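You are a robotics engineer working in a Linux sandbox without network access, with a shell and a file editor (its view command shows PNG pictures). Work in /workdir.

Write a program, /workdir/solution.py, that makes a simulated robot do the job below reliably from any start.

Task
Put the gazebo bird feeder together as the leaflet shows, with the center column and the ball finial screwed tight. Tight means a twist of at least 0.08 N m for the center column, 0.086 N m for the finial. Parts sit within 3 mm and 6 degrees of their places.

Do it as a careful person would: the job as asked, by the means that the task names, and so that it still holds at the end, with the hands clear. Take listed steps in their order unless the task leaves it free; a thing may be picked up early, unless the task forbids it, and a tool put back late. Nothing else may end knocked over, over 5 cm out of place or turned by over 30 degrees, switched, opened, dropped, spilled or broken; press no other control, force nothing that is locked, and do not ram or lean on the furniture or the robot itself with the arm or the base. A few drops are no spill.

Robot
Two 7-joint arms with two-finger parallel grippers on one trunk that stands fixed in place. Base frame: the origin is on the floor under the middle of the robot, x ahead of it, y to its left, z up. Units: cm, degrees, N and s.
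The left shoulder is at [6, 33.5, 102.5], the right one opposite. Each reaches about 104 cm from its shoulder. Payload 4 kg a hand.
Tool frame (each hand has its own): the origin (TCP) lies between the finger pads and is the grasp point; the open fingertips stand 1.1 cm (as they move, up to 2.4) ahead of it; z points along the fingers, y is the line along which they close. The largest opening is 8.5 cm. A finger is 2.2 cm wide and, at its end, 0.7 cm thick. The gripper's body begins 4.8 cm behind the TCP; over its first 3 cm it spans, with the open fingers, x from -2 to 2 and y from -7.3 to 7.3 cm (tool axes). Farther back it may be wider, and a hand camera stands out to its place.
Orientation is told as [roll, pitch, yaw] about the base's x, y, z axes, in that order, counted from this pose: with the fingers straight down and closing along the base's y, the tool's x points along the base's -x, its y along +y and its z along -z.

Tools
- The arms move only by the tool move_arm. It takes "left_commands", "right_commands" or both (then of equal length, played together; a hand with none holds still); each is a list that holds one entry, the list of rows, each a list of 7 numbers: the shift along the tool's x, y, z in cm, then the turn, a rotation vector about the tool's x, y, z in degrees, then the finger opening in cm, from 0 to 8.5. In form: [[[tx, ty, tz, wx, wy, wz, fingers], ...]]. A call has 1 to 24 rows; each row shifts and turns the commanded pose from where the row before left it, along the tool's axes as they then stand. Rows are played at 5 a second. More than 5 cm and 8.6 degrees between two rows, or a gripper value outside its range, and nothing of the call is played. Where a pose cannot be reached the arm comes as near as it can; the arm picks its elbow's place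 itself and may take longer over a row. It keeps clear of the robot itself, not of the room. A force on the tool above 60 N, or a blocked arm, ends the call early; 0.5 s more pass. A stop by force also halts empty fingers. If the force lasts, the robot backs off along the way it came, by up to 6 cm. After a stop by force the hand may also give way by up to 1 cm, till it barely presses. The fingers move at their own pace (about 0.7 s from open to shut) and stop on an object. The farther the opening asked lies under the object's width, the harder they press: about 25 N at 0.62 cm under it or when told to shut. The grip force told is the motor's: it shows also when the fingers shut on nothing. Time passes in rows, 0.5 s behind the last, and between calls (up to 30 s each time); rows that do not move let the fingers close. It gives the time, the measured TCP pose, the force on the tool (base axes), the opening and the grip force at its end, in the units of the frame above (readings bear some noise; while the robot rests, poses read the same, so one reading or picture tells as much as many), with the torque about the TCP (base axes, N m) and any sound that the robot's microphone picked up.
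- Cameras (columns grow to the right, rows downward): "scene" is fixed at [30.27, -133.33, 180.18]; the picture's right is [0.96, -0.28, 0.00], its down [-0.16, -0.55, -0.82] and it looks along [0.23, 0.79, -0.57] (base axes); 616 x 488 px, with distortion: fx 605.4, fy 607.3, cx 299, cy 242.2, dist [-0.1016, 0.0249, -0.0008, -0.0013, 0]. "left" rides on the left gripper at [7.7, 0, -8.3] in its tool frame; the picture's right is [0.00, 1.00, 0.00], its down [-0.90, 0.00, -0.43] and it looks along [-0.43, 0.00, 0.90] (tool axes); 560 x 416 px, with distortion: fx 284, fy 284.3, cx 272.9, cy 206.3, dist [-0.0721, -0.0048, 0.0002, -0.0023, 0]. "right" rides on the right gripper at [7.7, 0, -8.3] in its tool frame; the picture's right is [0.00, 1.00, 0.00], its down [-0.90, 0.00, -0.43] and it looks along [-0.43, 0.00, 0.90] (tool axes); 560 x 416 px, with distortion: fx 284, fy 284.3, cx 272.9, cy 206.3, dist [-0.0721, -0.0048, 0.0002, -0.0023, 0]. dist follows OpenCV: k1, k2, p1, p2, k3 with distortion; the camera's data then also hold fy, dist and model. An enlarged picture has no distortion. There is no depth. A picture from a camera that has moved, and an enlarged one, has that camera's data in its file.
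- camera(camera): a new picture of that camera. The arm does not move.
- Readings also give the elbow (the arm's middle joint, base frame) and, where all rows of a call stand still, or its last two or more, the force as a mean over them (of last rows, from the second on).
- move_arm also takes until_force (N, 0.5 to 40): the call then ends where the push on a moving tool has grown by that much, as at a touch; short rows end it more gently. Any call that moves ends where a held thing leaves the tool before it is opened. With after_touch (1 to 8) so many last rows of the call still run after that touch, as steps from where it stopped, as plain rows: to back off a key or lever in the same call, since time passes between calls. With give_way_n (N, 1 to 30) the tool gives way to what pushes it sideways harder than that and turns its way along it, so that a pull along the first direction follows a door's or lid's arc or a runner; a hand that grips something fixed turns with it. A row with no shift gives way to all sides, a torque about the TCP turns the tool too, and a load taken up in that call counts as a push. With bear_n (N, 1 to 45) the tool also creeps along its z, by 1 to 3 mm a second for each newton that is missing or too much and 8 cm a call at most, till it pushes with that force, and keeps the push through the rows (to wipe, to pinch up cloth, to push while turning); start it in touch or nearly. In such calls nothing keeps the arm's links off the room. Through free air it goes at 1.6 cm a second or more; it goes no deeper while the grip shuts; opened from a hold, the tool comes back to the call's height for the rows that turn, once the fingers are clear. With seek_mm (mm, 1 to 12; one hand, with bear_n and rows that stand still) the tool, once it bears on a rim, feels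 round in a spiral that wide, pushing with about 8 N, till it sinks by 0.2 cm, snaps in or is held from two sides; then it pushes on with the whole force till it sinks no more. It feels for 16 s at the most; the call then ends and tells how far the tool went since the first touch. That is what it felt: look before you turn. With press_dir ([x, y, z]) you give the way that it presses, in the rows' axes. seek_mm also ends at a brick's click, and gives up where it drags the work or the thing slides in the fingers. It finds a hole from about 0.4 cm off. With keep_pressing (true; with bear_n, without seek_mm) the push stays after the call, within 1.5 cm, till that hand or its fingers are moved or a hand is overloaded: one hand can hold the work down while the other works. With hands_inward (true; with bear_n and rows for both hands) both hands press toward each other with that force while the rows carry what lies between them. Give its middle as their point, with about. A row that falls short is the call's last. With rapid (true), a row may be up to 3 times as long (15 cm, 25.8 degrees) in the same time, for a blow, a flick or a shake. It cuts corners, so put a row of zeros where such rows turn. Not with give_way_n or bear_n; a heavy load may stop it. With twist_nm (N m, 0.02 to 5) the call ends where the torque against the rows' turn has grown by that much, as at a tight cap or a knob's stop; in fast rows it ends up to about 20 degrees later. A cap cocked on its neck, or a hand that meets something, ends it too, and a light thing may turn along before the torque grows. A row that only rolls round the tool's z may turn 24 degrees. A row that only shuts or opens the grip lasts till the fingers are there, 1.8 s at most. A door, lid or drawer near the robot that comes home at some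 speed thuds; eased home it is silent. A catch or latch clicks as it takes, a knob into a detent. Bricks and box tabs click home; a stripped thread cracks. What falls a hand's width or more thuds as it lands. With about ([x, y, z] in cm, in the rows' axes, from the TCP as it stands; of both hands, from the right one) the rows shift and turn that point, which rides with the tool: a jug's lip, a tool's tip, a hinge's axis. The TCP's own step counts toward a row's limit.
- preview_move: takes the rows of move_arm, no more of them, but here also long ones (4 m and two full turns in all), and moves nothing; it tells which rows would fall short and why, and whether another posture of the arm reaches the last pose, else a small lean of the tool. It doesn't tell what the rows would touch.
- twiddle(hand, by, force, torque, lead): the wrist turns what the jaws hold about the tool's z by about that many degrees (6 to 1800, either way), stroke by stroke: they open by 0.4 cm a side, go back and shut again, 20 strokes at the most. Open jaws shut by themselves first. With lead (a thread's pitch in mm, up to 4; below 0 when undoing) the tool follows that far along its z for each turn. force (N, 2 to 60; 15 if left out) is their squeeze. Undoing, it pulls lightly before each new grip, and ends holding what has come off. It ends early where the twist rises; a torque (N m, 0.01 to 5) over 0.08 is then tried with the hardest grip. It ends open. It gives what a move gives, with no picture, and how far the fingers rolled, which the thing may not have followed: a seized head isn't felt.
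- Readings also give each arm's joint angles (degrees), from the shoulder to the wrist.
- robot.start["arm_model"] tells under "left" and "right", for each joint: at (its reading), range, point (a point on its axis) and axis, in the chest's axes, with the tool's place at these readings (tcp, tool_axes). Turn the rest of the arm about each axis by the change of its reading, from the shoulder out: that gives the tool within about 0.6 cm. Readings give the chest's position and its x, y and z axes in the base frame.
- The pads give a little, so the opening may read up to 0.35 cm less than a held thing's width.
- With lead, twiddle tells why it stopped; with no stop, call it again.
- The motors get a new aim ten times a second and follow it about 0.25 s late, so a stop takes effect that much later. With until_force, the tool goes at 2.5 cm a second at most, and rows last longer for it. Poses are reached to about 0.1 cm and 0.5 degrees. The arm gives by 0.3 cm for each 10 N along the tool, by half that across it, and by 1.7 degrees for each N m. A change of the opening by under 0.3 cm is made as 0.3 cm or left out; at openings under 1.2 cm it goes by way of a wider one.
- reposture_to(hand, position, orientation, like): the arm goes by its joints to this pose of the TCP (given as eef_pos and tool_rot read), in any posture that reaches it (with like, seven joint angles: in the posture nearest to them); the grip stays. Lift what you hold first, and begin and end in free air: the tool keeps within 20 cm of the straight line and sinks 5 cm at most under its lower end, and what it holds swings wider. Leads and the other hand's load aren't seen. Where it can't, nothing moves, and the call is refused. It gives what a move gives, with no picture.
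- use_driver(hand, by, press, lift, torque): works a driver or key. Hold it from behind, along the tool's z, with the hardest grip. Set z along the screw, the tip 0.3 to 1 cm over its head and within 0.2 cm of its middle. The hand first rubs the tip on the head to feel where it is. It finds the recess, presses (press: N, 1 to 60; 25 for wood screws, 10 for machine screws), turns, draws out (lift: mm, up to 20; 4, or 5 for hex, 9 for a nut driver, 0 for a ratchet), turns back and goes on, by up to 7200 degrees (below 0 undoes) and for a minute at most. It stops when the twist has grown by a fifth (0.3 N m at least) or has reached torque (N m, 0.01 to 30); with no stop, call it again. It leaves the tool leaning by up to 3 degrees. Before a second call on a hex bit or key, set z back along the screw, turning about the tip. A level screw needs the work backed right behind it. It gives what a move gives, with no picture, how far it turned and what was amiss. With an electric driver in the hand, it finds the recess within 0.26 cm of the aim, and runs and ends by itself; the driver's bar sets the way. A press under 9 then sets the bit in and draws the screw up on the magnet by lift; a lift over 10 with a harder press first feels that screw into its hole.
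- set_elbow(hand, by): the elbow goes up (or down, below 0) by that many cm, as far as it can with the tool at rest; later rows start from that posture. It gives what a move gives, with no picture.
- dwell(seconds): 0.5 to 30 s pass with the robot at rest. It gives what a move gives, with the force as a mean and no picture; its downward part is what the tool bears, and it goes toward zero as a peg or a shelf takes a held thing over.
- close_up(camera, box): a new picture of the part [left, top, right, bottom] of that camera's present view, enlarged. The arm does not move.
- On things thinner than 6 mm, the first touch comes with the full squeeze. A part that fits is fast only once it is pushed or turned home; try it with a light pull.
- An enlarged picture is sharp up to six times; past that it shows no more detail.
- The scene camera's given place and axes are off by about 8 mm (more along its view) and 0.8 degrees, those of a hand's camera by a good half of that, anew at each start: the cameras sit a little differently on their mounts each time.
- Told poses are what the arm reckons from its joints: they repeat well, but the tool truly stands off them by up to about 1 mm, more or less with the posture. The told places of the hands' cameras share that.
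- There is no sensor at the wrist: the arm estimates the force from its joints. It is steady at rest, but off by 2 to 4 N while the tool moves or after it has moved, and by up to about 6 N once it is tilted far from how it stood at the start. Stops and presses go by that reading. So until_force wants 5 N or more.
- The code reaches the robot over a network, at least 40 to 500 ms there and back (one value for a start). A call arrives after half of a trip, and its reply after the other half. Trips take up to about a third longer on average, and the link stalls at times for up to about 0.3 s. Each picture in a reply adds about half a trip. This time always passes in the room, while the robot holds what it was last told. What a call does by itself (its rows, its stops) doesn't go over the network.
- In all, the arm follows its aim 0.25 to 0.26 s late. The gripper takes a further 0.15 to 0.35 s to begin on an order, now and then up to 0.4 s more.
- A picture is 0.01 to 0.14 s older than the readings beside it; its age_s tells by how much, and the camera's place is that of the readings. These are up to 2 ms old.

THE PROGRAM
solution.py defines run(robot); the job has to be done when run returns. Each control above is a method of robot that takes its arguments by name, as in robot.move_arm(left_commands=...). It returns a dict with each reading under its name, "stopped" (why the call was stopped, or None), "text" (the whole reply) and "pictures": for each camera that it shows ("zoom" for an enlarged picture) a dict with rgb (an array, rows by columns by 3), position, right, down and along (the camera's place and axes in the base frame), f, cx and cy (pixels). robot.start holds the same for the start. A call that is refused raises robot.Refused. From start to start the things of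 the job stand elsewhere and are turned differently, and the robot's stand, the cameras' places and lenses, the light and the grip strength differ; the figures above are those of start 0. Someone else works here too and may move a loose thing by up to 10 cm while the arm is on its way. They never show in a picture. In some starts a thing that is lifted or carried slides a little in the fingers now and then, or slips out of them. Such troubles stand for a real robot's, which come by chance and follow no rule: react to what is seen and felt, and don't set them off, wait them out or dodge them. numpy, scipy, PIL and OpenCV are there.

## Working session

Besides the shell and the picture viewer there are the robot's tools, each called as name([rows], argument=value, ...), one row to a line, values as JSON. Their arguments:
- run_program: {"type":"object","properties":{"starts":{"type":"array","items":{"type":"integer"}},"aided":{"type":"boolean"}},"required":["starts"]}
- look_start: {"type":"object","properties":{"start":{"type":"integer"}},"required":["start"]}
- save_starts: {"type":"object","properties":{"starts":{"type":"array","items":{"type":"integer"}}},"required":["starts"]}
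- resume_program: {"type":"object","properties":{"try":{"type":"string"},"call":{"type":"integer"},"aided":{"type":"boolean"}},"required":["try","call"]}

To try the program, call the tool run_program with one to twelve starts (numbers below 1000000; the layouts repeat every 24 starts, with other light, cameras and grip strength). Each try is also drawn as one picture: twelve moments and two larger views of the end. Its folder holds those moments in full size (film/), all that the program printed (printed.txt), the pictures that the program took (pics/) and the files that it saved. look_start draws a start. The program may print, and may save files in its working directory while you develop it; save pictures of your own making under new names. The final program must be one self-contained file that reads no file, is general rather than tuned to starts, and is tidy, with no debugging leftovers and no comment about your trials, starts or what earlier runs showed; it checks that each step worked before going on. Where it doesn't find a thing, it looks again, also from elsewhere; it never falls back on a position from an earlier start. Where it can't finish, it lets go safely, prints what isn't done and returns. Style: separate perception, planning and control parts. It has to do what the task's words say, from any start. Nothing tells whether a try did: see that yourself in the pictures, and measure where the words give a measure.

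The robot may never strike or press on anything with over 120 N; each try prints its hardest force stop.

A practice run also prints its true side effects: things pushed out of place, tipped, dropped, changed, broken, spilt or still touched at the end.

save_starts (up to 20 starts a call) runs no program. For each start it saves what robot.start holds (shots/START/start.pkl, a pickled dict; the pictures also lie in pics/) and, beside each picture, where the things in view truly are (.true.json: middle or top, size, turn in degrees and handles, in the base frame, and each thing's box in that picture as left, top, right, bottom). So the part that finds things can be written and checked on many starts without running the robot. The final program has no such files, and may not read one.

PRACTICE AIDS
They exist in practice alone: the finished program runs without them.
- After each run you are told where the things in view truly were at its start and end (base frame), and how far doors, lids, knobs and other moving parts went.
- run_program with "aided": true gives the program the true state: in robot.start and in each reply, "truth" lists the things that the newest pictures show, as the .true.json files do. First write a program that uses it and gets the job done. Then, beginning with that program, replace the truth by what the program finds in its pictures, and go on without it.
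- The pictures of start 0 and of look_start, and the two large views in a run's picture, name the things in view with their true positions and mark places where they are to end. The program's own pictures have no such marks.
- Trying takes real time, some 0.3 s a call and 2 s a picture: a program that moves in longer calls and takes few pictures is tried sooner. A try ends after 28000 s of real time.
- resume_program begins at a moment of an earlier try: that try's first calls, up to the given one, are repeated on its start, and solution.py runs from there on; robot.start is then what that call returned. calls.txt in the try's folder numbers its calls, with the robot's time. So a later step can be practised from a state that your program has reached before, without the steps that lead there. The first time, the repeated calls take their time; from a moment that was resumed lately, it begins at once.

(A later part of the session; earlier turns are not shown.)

```bash
cd /workdir; cat src/20_perception.py
```

```text
# ======================================================================================================
# Perception: colours tell roughly where a thing lies, its edges tell exactly
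# ======================================================================================================

CELL = 0.5
TABLE_GRID = np.moveaxis(np.mgrid[42:118:CELL, -70:70:CELL, TABLE:TABLE + 1][..., 0], 0, -1)
WORK_AREA = TABLE_GRID[12:-32:4, 8:-8:4].reshape(-1, 3)
VIEW_DOUBT = np.full(6, 0.04)
MOUNT_DOUBT = np.array([0.3, 0.3, 0.8, 0.5, 0.5, 0.5])
EDGE_WAYS = 8
DARK = 40


class View:
    """An enlarged picture with its camera's place, and the robot's hands as they stood."""

    def __init__(self, picture, side, mounts, hands):
        u, _, vt = np.linalg.svd(np.array([picture["right"], picture["down"], picture["along"]]).T)
        self.told = Frame(picture["position"], u @ vt)
        self.side, self.mounts, self.hands = side, mounts, hands
        self.correct(mounts[side])
        self.focal, self.centre = picture["f"], np.array([picture["cx"], picture["cy"]])
        self.rgb = cv2.GaussianBlur(np.asarray(picture["rgb"], np.float32), (0, 0), 0.9)
        self.size = np.array(self.rgb.shape[1::-1])
        self.slopes = np.gradient(np.log(self.rgb + DARK), axis=(1, 0))
        self.grain = max(float(np.median(length(np.hypot(*self.slopes)))), 0.004)
        self.edge_maps = {}

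    def correct(self, correction):
        self.correction, self.camera = correction, self.told * Frame.step(correction)

    def project(self, points):
        """Pixels of the points, and the cm that a pixel spans there."""
        local = self.camera.into(points)
        scale = np.maximum(local[..., 2], 1.0) / self.focal
        return local[..., :2] / scale[..., None] + self.centre, scale

    def shows(self, pixels):
        return ((pixels > 3) & (pixels < self.size - 4)).all(-1)

    def read(self, layers, pixels, layer=0):
        u, v = np.moveaxis(np.clip(pixels.round(), 0, self.size - 1).astype(int), -1, 0)
        return layers[layer, v, u]

    def edge_map(self, slack):
        """For each direction, how clearly an edge runs that way within so many pixels, from 0 to 255."""
        if 0 not in self.edge_maps:
            normals = heading(np.arange(EDGE_WAYS) * 180 / EDGE_WAYS + 90).astype(np.float32)
            across = np.array([length(self.slopes[0] * x + self.slopes[1] * y) for x, y, _ in normals])
            excess = np.maximum(across - 1.8 * np.roll(across, EDGE_WAYS // 2, 0) - self.grain, 0)
            self.edge_maps[0] = (255 * excess / (excess + 2 * self.grain)).round().astype(np.uint8)
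        if slack not in self.edge_maps:
            disc = cv2.getStructuringElement(cv2.MORPH_ELLIPSE, (2 * slack + 1, 2 * slack + 1))
            self.edge_maps[slack] = np.array([cv2.GaussianBlur(cv2.dilate(layer, disc), (0, 0), slack * 0.6)
                                              for layer in self.edge_maps[0]])
        return self.edge_maps[slack]

    def edginess(self, points, tangents, slack):
        """How clearly the picture has each of these edges, give or take slack cm."""
        pixels, scale = self.project(points)
        way = bearing(self.project(points + 0.05 * tangents)[0] - pixels) * EDGE_WAYS / 180
        layers = self.edge_map(int(min(slack / np.median(scale), 20)))
        return self.read(layers, pixels, way.round().astype(int) % EDGE_WAYS) / 255 * self.shows(pixels)

    def nearest_edges(self, points, tangents, reach):
        """For each model edge: the direction across it, how many cm off the picture's edge lies, and how surely."""
        pixels, scale = self.project(points)
        run = unit(self.project(points + 0.05 * tangents)[0] - pixels)
        across = run[:, ::-1] * (-1, 1)
        span = max(reach / np.median(scale), 2.0)
        steps = np.arange(-np.ceil(span) - 2, np.ceil(span) + 3)
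        grid = (pixels[:, None] + across[:, None] * steps[:, None]).astype(np.float32)
        profile = np.mean([cv2.remap(self.rgb, grid + (k * run[:, None]).astype(np.float32), None, cv2.INTER_CUBIC,
                                     borderMode=cv2.BORDER_REPLICATE) for k in (-1.5, 0, 1.5)], 0)
        slope = length(profile[:, 2:] - profile[:, :-2]) / 2
        before, peak, after, steps = slope[:, :-2], slope[:, 1:-1], slope[:, 2:], steps[2:-2]
        contrast = peak / (profile[:, 2:-2].mean(2) + DARK)
        strength = ((peak >= before) & (peak > after)) * np.clip(contrast / self.grain / 4 - 0.35, 0, 1)
        best = np.arange(len(points)), (strength * np.exp(-(steps / span) ** 2)).argmax(1)
        offset = steps[best[1]] + (before - after)[best] / np.minimum((before - 2 * peak + after)[best], -1e-9) / 2
        normal = np.c_[across, -(across * (pixels - self.centre)).sum(1) / self.focal] @ self.camera.R.T
        return normal, offset * scale, strength[best] * self.shows(pixels), np.hypot(0.04, 0.4 * scale)

    def sees(self, points, things):
        return self.shows(self.project(points)[0]) & in_sight(self.camera.p, points, self.hands + things)

    def edges_of(self, members, things):
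        """Points and directions of the members' edges that this view can show."""
        outlines = [(m.frame, *m.kind.shape.outline(m.frame.into(self.camera.p))) for m in members]
        points = np.vstack([frame.out(p[0]) for frame, p, _ in outlines])
        tangents = np.vstack([t[0] @ frame.R.T for frame, _, t in outlines])
        seen = self.sees(points, list({*things, *members}))
        seen &= length(np.cross(tangents, unit(points - self.camera.p))) > 0.25
        return points[seen], tangents[seen]

    def colours(self):
        """For each colour of the kit, how much each pixel has it. The table top is the standard."""
        spots = WORK_AREA[self.sees(WORK_AREA, [])]
        table = self.read(self.rgb[None], self.project(spots)[0]) if len(spots) > 20 else self.rgb.reshape(-1, 3)
        red, green, blue = np.moveaxis(np.log((self.rgb + 4) / (np.percentile(table, 40, 0) + 4)), -1, 0)

        def above(value, low, high):
            return np.clip((value - low) / (high - low), 0, 1)[None].astype(np.float16)

        warm, leafy = above(red - blue, 0.25, 0.5), above(green - np.maximum(red, blue), 0.05, 0.2)
        plain = (1 - warm) * (1 - leafy)
        return {"white": plain * above(green, 0.3, 0.7), "wood": warm * above(red, 0.0, 0.4), "green": leafy,
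                "brown": warm * above(-green, -0.4, 0.0),
                "glass": (1 - warm) * above(green - red, 0.02, 0.1) * above(blue - green, -0.2, -0.1)}

    def without(self, things):
        """A copy of the view in which the things' edges are rubbed out and their colours tell nothing."""
        points, tangents = self.edges_of(things, things)
        strokes = self.project(np.stack([points - 0.3 * tangents, points + 0.3 * tangents], 1))[0]
        kept = cv2.polylines(free_map(self, [])[0], strokes.round().astype(np.int32), False, 0, 3)
        rest = copy.copy(self)
        rest.edge_maps = {0: self.edge_map(0) * kept}
        rest.colours = {colour: np.where(free_map(self, [t for t in things if t.kind.colour == colour]), layer, 0.4)
                        for colour, layer in self.colours.items()}
        return rest


def in_sight(eye, points, things):
    """Which of the points none of the things hides from the eye."""
    seen = np.ones(len(points), bool)
    for thing in things:
        if seen.any():
            start = eye + 2.5 * unit(points[seen] - eye)
            margin = 0.15 if thing.kind.name == "hand" else -0.06
            seen[seen] = ~thing.kind.shape.hides(thing.frame.into(start), thing.frame.into(points[seen]), margin)
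    return seen


@dataclass
class Guess:
    """A thing whose placement is in doubt by so much: shifts along, and turns about, the axes."""
    thing: Thing
    axes: Frame
    doubt: tuple

    @staticmethod
    def resting(thing, shift, yaw):
        return Guess(thing, Frame(thing.middle), (shift, shift, 0.03, 0.01, 0.01, yaw))

    @staticmethod
    def held(thing, tool, slide, swing):
        """Between the pads a thing can slide and swing, and only a ball can roll as well."""
        roll = swing / 2 if thing.kind is FINIAL else 0.12
        return Guess(thing, tool * Frame(UP), (slide, 0.03, slide, roll, swing, roll))


def best_step(members, axes, doubt, views, things):
    """The step, within the doubt, that brings the members' edges into best agreement with the pictures."""
    edges = [(view, *view.edges_of(members, things)) for view in views]
    stride = 1 + sum(len(points) for _, points, _ in edges) // 300
    edges = [(view, points[::stride], tangents[::stride]) for view, points, tangents in edges if len(points)]
    best = np.zeros((1, 6))
    for spread in (1.0, 0.35, 0.12) if edges else ():
        trials = np.vstack([best, best[DICE.integers(len(best), size=700)] + DICE.normal(0, spread, (700, 6))])
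        motions = axes.motion(trials * doubt)
        slack = 0.3 * spread * max(doubt[:3])
        scores = np.hstack([view.edginess(motions.out(points), tangents @ motions.R.swapaxes(1, 2), slack)
                            for view, points, tangents in edges]).mean(1) - 0.004 * (trials ** 2).sum(1)
        best = trials[np.argsort(-scores)[:10]]
    return best[0] * doubt


def search(guess, views, things):
    """Move the guessed thing to the best place within its doubt."""
    guess.thing.move(guess.axes.motion(best_step(guess.thing.family, guess.axes, guess.doubt, views, things)))
    fit([guess], views, things, (0.25, 0.15, 0.1))


def fit(guesses, views, things, reaches=(0.3, 0.2, 0.12, 0.08), free_mounts=False):
    """Lay the guessed things' edges on those in the pictures by robust least squares.

    Each view's place is an unknown too and, with free_mounts, so is how each camera sits on its hand.
    """
    mounts = views[0].mounts
    sides = list(mounts) if free_mounts else []
    doubt = np.array([g.doubt for g in guesses] + [VIEW_DOUBT] * len(views) + [MOUNT_DOUBT] * len(sides))
    state = np.array([np.zeros(6)] * len(guesses) + [view.correction - mounts[view.side] for view in views]
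                     + [mounts[side] for side in sides])
    origins = [guess.thing.frame for guess in guesses]

    def effect(axes, points, normals):
        normals = normals @ axes.R
        return np.c_[normals, np.radians(np.cross(axes.into(points), normals))]

    for reach in reaches:
        rows = []
        for (i, guess), (j, view) in itertools.product(enumerate(guesses), enumerate(views, len(guesses))):
            points, tangents = view.edges_of(guess.thing.family, things)
            if len(points):
                normals, *match = view.nearest_edges(points, tangents, reach)
                effects = np.zeros((len(points),) + state.shape)
                effects[:, i] = effect(guess.axes, points, normals)
                effects[:, j] = -effect(view.camera, points, normals)
                if free_mounts:
                    effects[:, sides.index(view.side) - len(sides)] = effects[:, j]
                rows.append((effects.reshape(len(points), -1), *match))
        if not rows:
            return
        effects, offsets, strength, noise = (np.concatenate(column) for column in zip(*rows))
        change = np.zeros(state.size)
        for tolerance in (reach, reach / 2, reach / 4):
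            misfit = (offsets - effects @ change) / np.maximum(tolerance, noise)
            weights = strength / noise ** 2 / (1 + misfit ** 2) ** 2
            change = np.linalg.solve(effects.T * weights @ effects + np.diag(doubt.ravel() ** -2.0),
                                     effects.T @ (weights * offsets) - (state / doubt ** 2).ravel())
        state = state + change.reshape(state.shape)
        mounts.update(zip(sides, state[len(guesses) + len(views):]))
        for guess, origin, step in zip(guesses, origins, state):
            guess.thing.move_to(guess.axes.motion(step) * origin)
        for view, step in zip(views, state[len(guesses):]):
            view.correct(mounts[view.side] + step)


def support(members, views, things):
    """The share of the members' edges that the pictures bear out, and how many edge points could be seen."""
    found = []
    for view in views:
        points, tangents = view.edges_of(members, things)
        if len(points):
            _, offsets, strength, noise = view.nearest_edges(points, tangents, 0.1)
            aligned = view.edginess(points, tangents, 0.1) > 0.1
            found += list(aligned & (abs(offsets) < 2.2 * noise) & (strength > 0.15))
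    return (np.mean(found) if found else 0.0), len(found)


def colour_scores(model, placements, views, things):
    """How well the model, placed each way on each cell of the table, covers its colours and leaves none around."""
    masks = [free_map(view, things) for view in views]

    @functools.cache
    def layer(colour, height):
        total = count = 0
        for view, mask in zip(views, masks):
            pixels = view.project(TABLE_GRID + UP * height)[0]
            free = view.shows(pixels) * view.read(mask, pixels).astype(np.float32)
            total, count = total + view.read(view.colours[colour], pixels) * free, count + free
        return np.pad(total / (count + 0.3), 50).astype(np.float32)

    skin = model.kind.shape.skin
    outward = unit(skin - skin.mean(0))
    fringe = np.vstack([skin + 1.5 * outward, skin - 1.5 * outward])
    heights = placements[0].out(fringe)[:, 2] - placements[0].out(skin)[:, 2].min()
    probes = [(fringe[(model.kind.shape.distance(fringe) > 0.8) & (abs(heights - 1) < 1.5)], model.kind.colour, -0.7)]
    colours = sorted({member.kind.colour for member in model.family})
    for colour in colours:
        points = np.vstack([m.skin * 0.9 + m.middle * 0.1 if m is model else m.skin * 0.4 + m.middle * 0.6
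                            for m in model.family if m.kind.colour == colour])
        points = model.frame.into(points)
        probes.append((points[points[:, 2] < 9] if model.kind is LEAFLET else points, colour, 1 / len(colours)))
    scores = np.zeros((len(placements),) + TABLE_GRID.shape[:2], np.float32)
    for points, colour, weight in probes:
        for score, placed in zip(scores, placements.out(DICE.permutation(points)[:90])):
            for i, j, height in (placed / (CELL, CELL, 1) + (50, 50, 0)).round().astype(int):
                score += weight / len(placed) * layer(colour, height)[i:i + len(score), j:j + score.shape[1]]
    return scores.reshape(len(placements), -1)


def free_map(view, things):
    """Marks the pixels that neither the hands nor the known things cover."""
    free = np.ones(view.size[::-1], np.uint8)
    for thing in view.hands + things:
        for piece in thing.kind.shape.pieces:
            pixels, scale = view.project(thing.frame.out(piece.points))
            if scale.min() * view.focal > 1.5:
                cv2.fillConvexPoly(free, cv2.convexHull(pixels.round().astype(np.int32)), 0)
    return free[None]


def edge_score(kind, frames, views, slack):
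    total = count = 0
    for view in views:
        points, tangents = kind.shape.outline(frames.into(view.camera.p))
        chosen = DICE.permutation(points.shape[1])[:80]
        points, tangents = frames.out(points[:, chosen]), tangents[:, chosen] @ frames.R.swapaxes(1, 2)
        total = total + view.edginess(points, tangents, slack).mean(1)
        count = count + view.shows(view.project(points)[0]).mean(1)
    return total / (count + 0.3)


def find(thing, views, things):
    """Look all over the table for the thing. Puts it at the likeliest place and gives its support there."""
    kind, findings = thing.kind, []
    widest = max(thing.family, key=lambda member: length(member.kind.shape.corners[:, :2]).max())
    seat = thing.frame.inverse() * widest.frame
    for rest in kind.rests:
        yaws = np.arange(0, 360, 7.5) if thing.riders else rest_yaws(kind, rest, 7.5)
        placements = spin(yaws) * centred(kind, rest)
        colours = colour_scores(widest, placements * seat, views, things)
        way, cell = top = np.unravel_index(np.argsort(-colours, None)[:1500], colours.shape)
        places, colours = TABLE_GRID.reshape(-1, 3)[cell], colours[top]
        frames = placements[way].shifted(places)
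        scores = colours + edge_score(widest.kind, frames * seat, views, 0.4)
        for _ in range(4):
            i = scores.argmax()
            thing.move_to(frames[i])
            for view in views:
                view.correct(view.mounts[view.side])
            search(Guess.resting(thing, 1.5 if kind is LEAFLET else 0.6, 5), views, things)
            share, count = support(thing.family, views, things)
            findings.append((share * count / (count + 20) + colours[i], thing.frame))
            scores[(length(places - places[i]) < 2.5) & (abs(wrap(way - way[i], len(yaws))) < 3)] = -np.inf
    frame = max(findings, key=lambda finding: finding[0])[1]
    return best_of(thing, frame * spin(np.arange(0, 360, kind.period if thing.riders else 360)), views, things)


@functools.cache
def colour_probes(kind):
    """Points just under a part's surface, and as many a little off it."""
    skin = kind.shape.skin
    chosen = DICE.permutation(skin)[:30]
    under = np.array([skin[length(skin - point) < 1.7].mean(0) for point in chosen])
    return np.vstack([under, chosen + 1.2 * unit(chosen - under)])


def likeness(kind, frames, start, views, things, slack):
    """How likely a part that fell from the start lies each way: by colour, edges, free room and nearness."""
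    probes, total, count = frames.out(colour_probes(kind)), 0, 0
    for view in views:
        pixels = view.project(probes)[0]
        shown = view.shows(pixels).astype(np.float32)
        total, count = total + view.read(view.colours[kind.colour], pixels) * shown, count + shown
    (within, around), points = np.split(total / (count + 0.5), 2, 1), np.split(probes, 2, 1)[0]
    buried = points[..., 2] < TABLE
    for thing in things:
        close = (abs(points - thing.middle) < np.ptp(thing.skin, axis=0) / 2).all(-1)
        buried[close] |= thing.kind.shape.distance(thing.frame.into(points[close])) < 0
    colour = (within * ~buried).mean(1) - 0.7 * around.mean(1)
    way = length((points - start.p)[..., :2]).min(1)
    return colour + 2.5 * edge_score(kind, frames, views, slack) - (way / 25) ** 2 + frames.z @ start.z / 10


def tumble(kind, start, shift, swing, views, things):
    """The likeliest placement of a part that fell from the start, straying and turning by about so much."""
    middle, count = Frame(kind.shape.skin.mean(0)), 5000
    agility = np.repeat([1, np.degrees(1.5 / length(middle.into(kind.shape.skin)).max())], 3)
    frames = start * middle.motion(DICE.normal(0, np.repeat([shift, swing], 3), (count, 6)))
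    heights = max(headroom(kind.shape, start), 3) * DICE.uniform(0, 1, count) ** 2
    frames = frames.shifted(along(UP, heights - headroom(kind.shape, frames)))
    for spread, kept in np.geomspace((min(swing / 15, 1.2), 200), (0.1, 10), 9):
        best = frames[np.argsort(-likeness(kind, frames, start, views, things, 0.08 + 0.3 * spread))[:int(kept)]]
        changes = middle.motion(DICE.normal(0, spread * DICE.uniform(0.2, 1.5, (1200, 1)), (1200, 6)) * agility)
        frames = Frame.join([best, best[DICE.integers(len(best), size=1200)] * changes])
    return frames[0]


def find_fallen(thing, start, hints, views, things):
    """Look for a part that fell from the start: at the hinted places, and standing or leaning any way around it.

    Puts it at the likeliest place and gives its support there.
    """
    kind, leftovers, findings = thing.kind, [view.without(things) for view in views], []

    def weigh(bonus):
        share, count = support([thing], leftovers, things)
        score = likeness(kind, thing.frame[None], start, leftovers, things, 0.1)[0]
        findings.append((score + 3 * share * count / (count + 10) + bonus, thing.frame))

    middle = Frame(kind.shape.skin.mean(0) * UP)
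    upsets = middle * Frame(R=turn(along(Y_AXIS, np.arange(0, 360, 90 if kind is RAILING else 180)))) * middle.inverse()
    landings = [tumble(kind, start, *spread, leftovers, things) for spread in ((1.5, 5), (2, 25), (4, 120), (10, 120))]
    for frame in Frame.join([landing * upsets for landing in landings + [thing.frame]]):
        thing.move_to(frame)
        for doubt in ((0.3, 0.3, 0.8, 4, 4, 4), (0.15, 0.15, 0.4, 2, 2, 2)):
            search(Guess(thing, thing.frame * middle, doubt), leftovers, things)
        weigh(0)
    for frame in hints:
        thing.move_to(frame)
        confirm(thing, leftovers, things)
        weigh(0.25)
    thing.move_to(grounded(kind.shape, max(findings, key=lambda finding: finding[0])[1]))
    return best_of(thing, [thing.frame], leftovers, things)


def calibrate(views):
    """Work out how the cameras sit on the hands, from the kit's larger things as they saw them from several sides."""
    for _ in range(2):
        found = []
        for thing in [Thing(kind, Frame()) for kind in (BASE, RING, ROOF, RAILING_RACK, POST_RACK)]:
            find(thing, views, families(found))
            found.append(thing)
        members = families(found)
        for view in views:
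            view.correct(view.correction - best_step(members, view.camera, MOUNT_DOUBT, [view], members))
        for reaches in ((0.6, 0.6, 0.4, 0.3), (0.5, 0.3, 0.2, 0.1, 0.1)):
            fit([Guess.resting(thing, 1, 5) for thing in found], views, members, reaches, free_mounts=True)


def track(guesses, views, things):
    """Update things from new views. Each comes with a narrow guess, and a wide one that counts if clearly better."""
    chosen = []
    for narrow, wide in guesses:
        thing, expected = narrow.thing, narrow.thing.frame
        fit([narrow], views, things)
        unmoved = support(thing.family, views, things)[0]
        search(wide, views, things)
        share, count = support(thing.family, views, things)
        moved = (share - unmoved) * count > 6 + 0.05 * count
        if not moved:
            thing.move_to(expected)
        chosen.append(wide if moved else narrow)
    fit(chosen, views, things)


def confirm(thing, views, things):
    """The support for the thing's being where it is thought to be."""
    fit([Guess.resting(thing, 0.15, 1)], views, things)
    return support(thing.family, views, things)


def best_of(thing, frames, views, things):
    """Put the thing at the one of these places that the pictures bear out best, and give its support there."""
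    findings = []
    for frame in frames:
        thing.move_to(frame)
        share, count = confirm(thing, views, things)
        findings.append((share * count / (count + 5), thing.frame))
    share, frame = max(findings, key=lambda finding: finding[0])
    thing.move_to(frame)
    return share
```

```bash
cd /workdir; cat src/40_control.py; cat mk.sh; cat dev/tail.py; cat dev/st.py dev/ed.py dev/common.py
```

```text
# ======================================================================================================
# Control
# ======================================================================================================

READING_ZERO = np.diag([-1.0, 1.0, -1.0])
PICTURE_SIZE = np.array([560, 416])
LENS_FOCAL, LENS_CENTRE, LENS_BEND = 284.0, (272.9, 206.3), -0.072
WIDE_BOX = (30, 0, 530, 330)
SQUEEZE = 1.0
PACE, CARRYING_PACE = 3.5, 1.4
LONGEST_LEG = 28.0
ALOFT = 120.0
ELBOW_SWIVEL = 2


class Mishap(Exception):
    """Something did not go as planned, so that the robot has to look again before it goes on."""


class Rig:
    """The robot with its latest readings."""

    def __init__(self, robot):
        self.robot, self.reading = robot, dict(robot.start)
        self.mounts = {side: np.zeros(6) for side in SIDES}
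        self.arms = {side: Arm(self, side) for side in SIDES}

    def call(self, control, **arguments):
        """Use one of the robot's controls. What the hands hold is taken to move with them."""
        before = [(arm, arm.tool) for arm in self.arms.values() if arm.load]
        try:
            reply = getattr(self.robot, control)(**arguments)
        except self.robot.Refused as refusal:
            raise Mishap(f"{control} was refused: {refusal}") from refusal
        self.reading.update(reply)
        for arm, tool in before:
            arm.load.move(arm.tool * tool.inverse())
        return reply


class Arm:
    """One arm with its gripper and camera."""

    def __init__(self, rig, side):
        self.rig, self.side = rig, side
        self.opening = min(self.width, 8.5)
        self.load = self.grasp = None

    def reading(self, name):
        return np.array(self.rig.reading[f"{self.side}_{name}"], float)

    @property
    def other(self):
        return next(arm for arm in self.rig.arms.values() if arm is not self)

    @property
    def tool(self):
        axes = Rotation.from_euler("xyz", self.reading("tool_rot"), degrees=True).as_matrix() @ READING_ZERO
        return Frame(self.reading("eef_pos"), axes)

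    @property
    def width(self):
        return float(self.reading("grip_width"))

    @property
    def joints(self):
        return self.reading("joint angles")

    @property
    def hand(self):
        return Thing(hand_kind(round(min(self.width, 8.5), 1)), self.tool)

    @property
    def limbs(self):
        return limbs(self.side, self.tool, self.reading("elbow"))

    @property
    def load_guesses(self):
        """That the load sits in the fingers as it did, and that it has slid."""
        return Guess.held(self.load, self.tool, 0.06, 0.6), Guess.held(self.load, self.tool, 0.5, 6)

    def look(self, points=None):
        """A view of the points, or a wide one. Gives None where they lie outside the camera's field."""
        frame = WIDE_BOX
        if points is not None:
            local = (self.tool * CAMERA_ON_TOOL).into(points)
            rays = local[:, :2] / np.maximum(local[:, 2:], 0.55 * length(local[:, :2])[:, None])
            pixels = rays * (1 + LENS_BEND * length(rays)[:, None] ** 2) * LENS_FOCAL + LENS_CENTRE
            pixels = pixels[((pixels > 0) & (pixels < PICTURE_SIZE)).all(1)]
            if len(pixels) < 10:
                return None
            middle, half = (pixels.min(0) + pixels.max(0)) / 2, np.maximum(np.ptp(pixels, axis=0) / 2 + 8, 36)
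            frame = (*np.maximum(middle - half, 0), *np.minimum(middle + half, PICTURE_SIZE))
        reply = self.rig.call("close_up", camera=self.side, box=[int(edge) for edge in frame])
        return View(reply["pictures"]["zoom"], self.side, self.rig.mounts, [self.hand, self.other.hand])

    def play(self, tools, **stops):
        """Move as from the first of the tool placements through the others. Gives why it was stopped, or None."""
        steps = tools[:-1].inverse() * tools[1:]
        rows = np.c_[steps.p, turn_of(steps.R), np.full(len(steps), self.opening)]
        for chunk in np.array_split(rows, -(-len(rows) // 24)):
            reply = self.rig.call("move_arm", **{f"{self.side}_commands": [chunk.tolist()]}, **stops)
            self.check_load()
            if reply["stopped"]:
                return reply["stopped"]
        return None

    def check_load(self):
        if self.load and self.width < self.grasp.width - 0.45:
            name, self.load = self.load.kind.name, None
            raise Mishap(f"the {name} slipped out of the fingers")

    def glide(self, goal, pace=PACE, **stops):
        """Move straight to the goal, at most pace cm a row, starting and ending gently."""
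        start = self.tool
        rows = max(length(goal.p - start.p) / pace, length(turn_of(goal.R @ start.R.T)) / min(8.0, 4 * pace))
        ramp = [] if stops or rows < 1 else [0.3, 0.7]
        shares = np.cumsum([0.0] + ramp + [1.0] * int(np.ceil(max(rows - len(ramp), 0.1))) + ramp[::-1])
        return self.play(between(start, goal, shares / shares[-1]), **stops)

    def feel(self, goal, force=10, pace=0.5):
        """Move straight to the goal until something resists. Tells whether the hand got there."""
        self.glide(goal, pace, until_force=force)
        return length(self.tool.p - goal.p) < 0.35

    def travel(self, goal, things):
        """Go to the goal by a way that is clear of the things and of the other hand."""
        things = [thing for thing in things if thing is not self.load] + [self.other.hand]
        for _ in range(3):
            if effort(self.tool, goal) < 1.0:
                return
            hand = hand_kind(round(min(max(self.width, self.opening), 8.5), 1)).shape
            route = Trip(self.side, self.tool, goal, hand, self.load, things, self.other.limbs).plan()
            if route is None:
                raise Mishap(f"the {self.side} hand has no clear way")
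            if not self.follow(route):
                self.reposture()
        if effort(self.tool, goal) > 1.5:
            raise Mishap(f"the {self.side} hand fell short")

    def follow(self, route):
        """Go along the route in short legs, between which the elbow is kept up. Tells whether the hand got through."""
        for corner in route:
            for station in between(self.tool, corner, int(effort(self.tool, corner) / LONGEST_LEG) + 1):
                self.raise_elbow(tolerance=35)
                if self.glide(station, CARRYING_PACE if self.load else PACE):
                    raise Mishap(f"the {self.side} hand was stopped on its way")
                if effort(self.tool, station) > 1.5:
                    return False
        return True

    def rise(self):
        """Go straight up, above everything on the table if the arm reaches that high."""
        tools = self.tool.shifted(along(UP, np.arange(parked(self.side).p[2] - self.tool.p[2], 0, -2)))
        tools = tools[posture(self.side, tools)[1] < 70]
        if len(tools):
            self.glide(tools[0], 2.0)

    def reposture(self):
        """Rise, swing the whole arm higher still about its shoulder, and go by the joints to the parked posture."""
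        self.rise()
        pivot = shoulder(self.side)
        swings = along(unit(np.cross(self.tool.p - pivot, UP)), np.linspace(0, max(ALOFT - self.tool.p[2], 0), 20))
        self.play(Frame(pivot, turn(swings)) * self.tool.shifted(-pivot))
        for joints in np.linspace(self.joints, posture(self.side, parked(self.side))[0], 7)[1:]:
            goal = reached_by(self.side, joints)
            angles = Rotation.from_matrix(goal.R @ READING_ZERO).as_euler("xyz", degrees=True)
            self.rig.call("reposture_to", hand=self.side, position=goal.p.tolist(), orientation=angles.tolist(),
                          like=joints.tolist())
            self.check_load()

    def raise_elbow(self, tolerance=20):
        if abs(self.joints[ELBOW_SWIVEL]) > tolerance:
            self.rig.call("set_elbow", hand=self.side, by=30)

    def park(self, things):
        self.travel(parked(self.side), things)
        if not self.load:
            self.set_fingers(8.5)
        self.raise_elbow()
        if abs(self.joints - posture(self.side, self.tool)[0]).max() > 45:
            self.reposture()

    def set_fingers(self, opening):
        if opening != self.opening or abs(self.width - opening) > 0.3:
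            self.opening = opening
            self.play(spin(np.zeros(2)))

    def close_in(self, goal, grasp):
        """Bring the open fingers around a part, the last bit in short moves that make up for the arm's lag."""
        self.grasp = grasp
        for short in (2.5, 0.6, 0):
            station = goal * Frame(UP * -short)
            if not (self.feel(station) or self.feel(station)):
                raise Mishap(f"the {self.side} hand's fingers met something")

    def grip(self):
        """Close on a part and tell whether it is there, as wide as it should be."""
        width = self.grasp.width
        self.set_fingers(round(width - SQUEEZE, 2) if width > 2 else 0.0)
        return -0.45 < self.width - width < 0.3

    def let_go(self):
        self.load = None
        self.set_fingers(self.grasp.opening)

    def leave(self):
        """Let go, and draw the hand back along its fingers."""
        self.let_go()
        self.glide(self.tool * STAND_OFF, 1.2)
        self.grasp = None

    def wind(self, axis, hold, sweep, strokes):
        """Turn what stands between the fingers clockwise about the upright axis, stroke by stroke, bearing down on it.

        Gives the mean torque about that axis at the ends of the strokes.
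        """
        forth, torques = axis * spin(np.linspace(0, -sweep, int(sweep / 7.5) + 1)) * hold, []
        for _ in range(strokes):
            self.play(Frame.join([self.tool, forth[::-1]]))
            if length(self.tool.p - forth[0].p) > 0.2:
                self.glide(forth[0])
            ready = effort(self.tool, forth[0]) < 1.5 and self.grip()
            if not ready or self.play(Frame.join([forth[0], forth[1:].shifted(UP * -0.2)])):
                raise Mishap("a stroke of the screwing failed")
            torques.append(self.reading("wrist_torque")[2])
            self.let_go()
        return np.mean(torques)


#!/bin/bash
# mk.sh -> final; mk.sh dev [extra.py]
cd /workdir; cat src/[0-9]*.py > solution.py
[ "$1" = dev ] && cat dev/tail.py $2 >> solution.py
python3 -m py_compile solution.py && wc -l solution.py


# ---- dev hooks ----
import pickle, time, traceback
np.set_printoptions(precision=2,suppress=True,linewidth=220)
LOG=open('log.txt','w'); DEV={'n':0,'truth':[],'t0':time.time(),'views':[]}
TRUE={'base':'feeder base','eave ring':'eave ring','roof':'shingle roof','seed tube':'seed tube','post':'gazebo post','railing':'gazebo railing'}
def log(*a): print(*a,file=LOG); LOG.flush()
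def ang(f):
    a,r,p=Rotation.from_matrix(f.R@FINGERS_DOWN).as_euler('ZXY',degrees=True); return f'{a:.0f}/{-p:.1f}/{r:.1f}'
def err(t):
    c=[x for x in DEV['truth'] if x['name']==TRUE.get(t.kind.name)]
    if not c: return ''
    m=t.frame.p+t.frame.z*t.kind.shape.corners[:,2].max()/2
    x=min(c,key=lambda x:length(np.array(x['centre'])-m)); return f"ERR {m-x['centre']} yaw {wrap(t.frame.yaw-x['yaw'],t.kind.period) if t.kind.period else 0:.1f} truetilt {x['tilt']}"
def desc(t): return f'{t.kind.name} {t.frame.p} yaw {t.frame.yaw:.1f} lean {np.degrees(t.frame.z[:2]).round(1)}'
def pack(t): return (t.kind.name,np.array(t.frame.p),np.array(t.frame.R),[pack(r) for r in t.riders])
_call=Rig.call
def call(self,control,**k):
    r=_call(self,control,**k); DEV['n']+=1
    side=k.get('hand') or k.get('camera') or ('left' if 'left_commands' in k else 'right')
    if control=='close_up':
        if r.get('truth'):
            names={t['name'] for t in r['truth']}; DEV['truth']=(DEV['truth'] if DEV.get('last')=='close_up' else [])+r['truth']
        p=dict(r['pictures']['zoom']); p['rgb']=cv2.imencode('.png',p['rgb'])[1]
        pickle.dump(dict(pic=p,side=side,reading={a:b for a,b in self.reading.items() if a.startswith(('left_','right_'))},mounts=dict(self.mounts),truth=r.get('truth'),world=[pack(t) for t in DEV['job'].loose]),open('v%04d.pkl'%DEV['n'],'wb'))
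        log(DEV['n'],'   look',side[0],r['pictures']['zoom']['f'])
    else:
        a=self.arms[side]; extra=[x[:60] for x in r if not x.startswith(('left_','right_','chest')) and x not in('text','truth','pictures','time','stopped') and 'joints allow' not in x and not x.startswith('stopped')]; extra=[(x,str(r.get(x))[:80]) for x in extra]
        rows=k.get(side+'_commands')
        log(DEV['n'],'  ',side[0],f'{len(rows[0])}r' if rows else control,a.tool.p,ang(a.tool),'F',a.reading('contact_force').round(0),'Tz',a.reading('wrist_torque')[2],'g',a.width,round(float(a.reading('grip_force'))),'q',a.reading('joint angles').round().astype(int),'t',r.get('time'),(r['stopped'] or '')[:110].replace('the force on the tool changed by as much as was asked','FORCE').split('; the comm')[0],extra or '')
    DEV['last']=control
    return r
Rig.call=call
_track=track
def track(guesses,views,things):
    before=[g[0].thing.frame for g in guesses]; out=_track(guesses,views,things)
    for g,b in zip(guesses,before):
        t=g[0].thing; log('  track',desc(t),'moved',t.frame.p-b.p,turn_of(t.frame.R@b.R.T).round(1),'sup',[('%.2f/%d'%support(t.family,[v],things)) for v in views],err(t))
    return out
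def traced(cls,name):
    f=getattr(cls,name)
    def g(self,*a,**k):
        txt=[]
        for x in a:
            if isinstance(x,Transfer): txt.append(f'{x.side} {desc(x.part)} pick {ang(x.pick)} place {x.place.p} {ang(x.place)} cost {x.cost:.1f}')
            if isinstance(x,Step): txt.append(x.kind.name)
            if isinstance(x,Thing): txt.append(desc(x))
        if name=='fit_part': txt.append(self.step.kind.name)
        log('#',name,*txt,'| call',DEV['n'],'real %.0f'%(time.time()-DEV['t0']))
        if name in('fit_part','screw','make_room','recover'):
            pickle.dump(dict(world=[pack(t) for t in self.loose],missing=[pack(t) for t in self.missing],part=next((i for i,t in enumerate(families(self.loose+self.missing)) if t is self.part),None),origin=self.origin is not None and (np.array(self.origin.p),np.array(self.origin.R)),setbacks=self.setbacks,arms={s:(a.opening,a.load is not None,next(((k.name,i) for k,gs in GRASPS.items() for i,x in enumerate(gs) if x is a.grasp),None)) for s,a in self.arms.items()},mounts=self.arms['left'].rig.mounts,steps=[next(i for i,s in enumerate(STEPS) if s is x) for x in self.steps]),open('s%04d.pkl'%DEV['n'],'wb'))
        out=f(self,*a,**k)
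        if name=='inspect': o=self.seat.inverse()*self.part.frame; log('  INSPECT',self.part.kind.name,o.p.round(3).tolist(),turn_of(o.R).round(1))
        return out
    setattr(cls,name,g)
for n in ('survey','make_room','approach','rake','insert','screw','fit_part','set_aside','put_down','recover','take_stock','inspect'):
    if hasattr(Job,n): traced(Job,n)
_mi=Mishap.__init__
def mi(self,*a):
    _mi(self,*a); log('!!! MISHAP',*a,'| call',DEV['n']); k=('m',len(DEV['job'].steps)); DEV[k]=DEV.get(k,0)+1
    if DEV[k]>6: raise RuntimeError('dev abort')
_seated=Job.seated
def seated(self,part):
    out=_seated(self,part)
    if any(a.load is part for a in self.arms.values()): o=self.seat.inverse()*self.part.frame; log('  TRY',self.part.kind.name,o.p,wrap(o.yaw,60).round(1),np.degrees(o.z[:2]).round(1),out)
    return out
Job.seated=seated
Mishap.__init__=mi
def restore(job,state):
    K={k.name:k for k in (BASE,COLUMN,TUBE,RAILING,POST,RING,ROOF,FINIAL,RAILING_RACK,POST_RACK,LEAFLET)}
    def un(x):
        t=Thing(K[x[0]],Frame(x[1],x[2])); t.riders=[un(r) for r in x[3]]; return t
    job.loose=[un(x) for x in state['world']]; job.arms['left'].rig.mounts.update(state['mounts']); job.steps=[STEPS[i] for i in state['steps']]
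    job.missing=[un(x) for x in state['missing']]; every=families(job.loose+job.missing); job.base=next(t for t in every if t.kind is BASE)
    job.part=None if state['part'] is None else every[state['part']]; job.origin=Frame(*state['origin']) if state['origin'] else None; job.setbacks=state['setbacks']
    job.strays={t for t in job.loose if t is job.part}; job.fitted=dict(zip(job.base.riders,STEPS))
    for s,(o,l,g) in state['arms'].items():
        a=job.arms[s]; a.opening=o; a.load=job.part if l else None; a.grasp=g and GRASPS[K[g[0]]][g[1]]
_find=find
def find(thing,views,things):
    out=_find(thing,views,things); log('  find',desc(thing),out,err(thing)); return out
_ff=find_fallen
def find_fallen(thing,*a):
    DEV['quiet']=1; out=_ff(thing,*a); DEV['quiet']=0; log('  fallen',desc(thing),'tilt %.0f sup %.2f'%(arccos(thing.frame.z[2]),out),err(thing),'| call',DEV['n']); return out
_confirm=confirm
def confirm(thing,views,things):
    out=_confirm(thing,views,things); DEV.get('quiet') or log('  confirm',desc(thing),'%.2f/%d'%out,err(thing)); return out
RESUME=None
def run(robot):
    job=DEV['job']=Job(robot)
    try:
        if RESUME: RESUME(job)
        else: job.run()
    except Exception:
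        log(traceback.format_exc()); print(traceback.format_exc()[-400:])
    log('end real %.0f'%(time.time()-DEV['t0']))
# st.py state.pkl extra.py : dev build with a saved job state
import sys,subprocess,pickle
open('/tmp/extra_full.py','w').write('STATE=pickle.loads(%r)\n'%open(sys.argv[1],'rb').read()+(open(sys.argv[2]).read() if len(sys.argv)>2 else 'def RESUME(job):\n    restore(job,STATE); job.assemble()\n'))
subprocess.run(['/workdir/mk.sh','dev','/tmp/extra_full.py'])
def edit(p,*pairs):
    p='/workdir/'+p; s=open(p).read()
    for a,b in pairs:
        assert s.count(a)==1,(p,a,s.count(a)); s=s.replace(a,b)
    open(p,'w').write(s)
def cut(f,a,b,new):
    s=open(f).read(); i=s.index(a); j=s.index(b,i); open(f,'w').write(s[:i]+new+s[j:])
import os; os.environ['OMP_NUM_THREADS']='1'; os.environ['OPENBLAS_NUM_THREADS']='1'
import glob,pickle,time,sys
for fn in sorted(glob.glob('/workdir/src/[0-8]*.py')): exec(compile(open(fn).read(),fn,'exec'))
from PIL import Image
np.set_printoptions(precision=2,suppress=True,linewidth=200)
def hands_of(r):
    return [Thing(hand_kind(round(min(8.5,r[s+'_grip_width']),1)),Frame(r[s+'_eef_pos'],Rotation.from_euler('xyz',r[s+'_tool_rot'],degrees=True).as_matrix()@np.diag([-1.,1,-1]))) for s in('left','right')]
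def overlay(views,members,things,out='/workdir/m1.png',cols=3,scale=1):
    ims=[]
    for v in views:
        P,T=v.edges_of(members,things); im=cv2.resize(np.clip(v.rgb,0,255).astype(np.uint8),None,fx=scale,fy=scale,interpolation=cv2.INTER_CUBIC)
        if len(P):
            _,off,st,noise=v.nearest_edges(P,T,0.1); ok=(abs(off)<2.2*noise)&(st>.15)&(v.edginess(P,T,.1)>.1)
            for u,o in zip((v.project(P)[0]+.5)*scale-.5,ok): cv2.circle(im,(int(u[0]*16),int(u[1]*16)),10,(0,255,255) if o else (255,0,0),-1,cv2.LINE_AA,4)
        ims.append(Image.fromarray(im))
    W=max(m.width for m in ims);H=max(m.height for m in ims); cols=min(cols,len(ims))
    o=Image.new('RGB',(W*cols,H*((len(ims)+cols-1)//cols)))
    for i,m in enumerate(ims): o.paste(m,((i%cols)*W,(i//cols)*H))
    o.save(out)
TRUE={'base':'feeder base','eave ring':'eave ring','roof':'shingle roof','seed tube':'seed tube','post':'gazebo post','railing':'gazebo railing'}
def err(t,truth):
    c=[x for x in truth if x['name']==TRUE.get(t.kind.name)]
    if not c: return None
    x=min(c,key=lambda x:length(np.array(x['centre'])-t.middle)); return np.r_[(t.frame.p-x['centre'])[:2],wrap(t.frame.yaw-x['yaw'],t.kind.period) if t.kind.period else 0]
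KINDS={k.name:k for k in (BASE,COLUMN,TUBE,RAILING,POST,RING,ROOF,FINIAL,RAILING_RACK,POST_RACK,LEAFLET)}
def unpack(x):
    t=Thing(KINDS[x[0]],Frame(x[1],x[2])); t.riders=[unpack(r) for r in x[3]]; return t
def load_view(fn,mounts=None):
    d=pickle.load(open(fn,'rb')); p=dict(d['pic']); p['rgb']=cv2.imdecode(p['rgb'],-1)
    v=View(p,d['side'],mounts or d['mounts'],hands_of(d['reading'])); v.data=d
    return v,[unpack(x) for x in d['world']]
```

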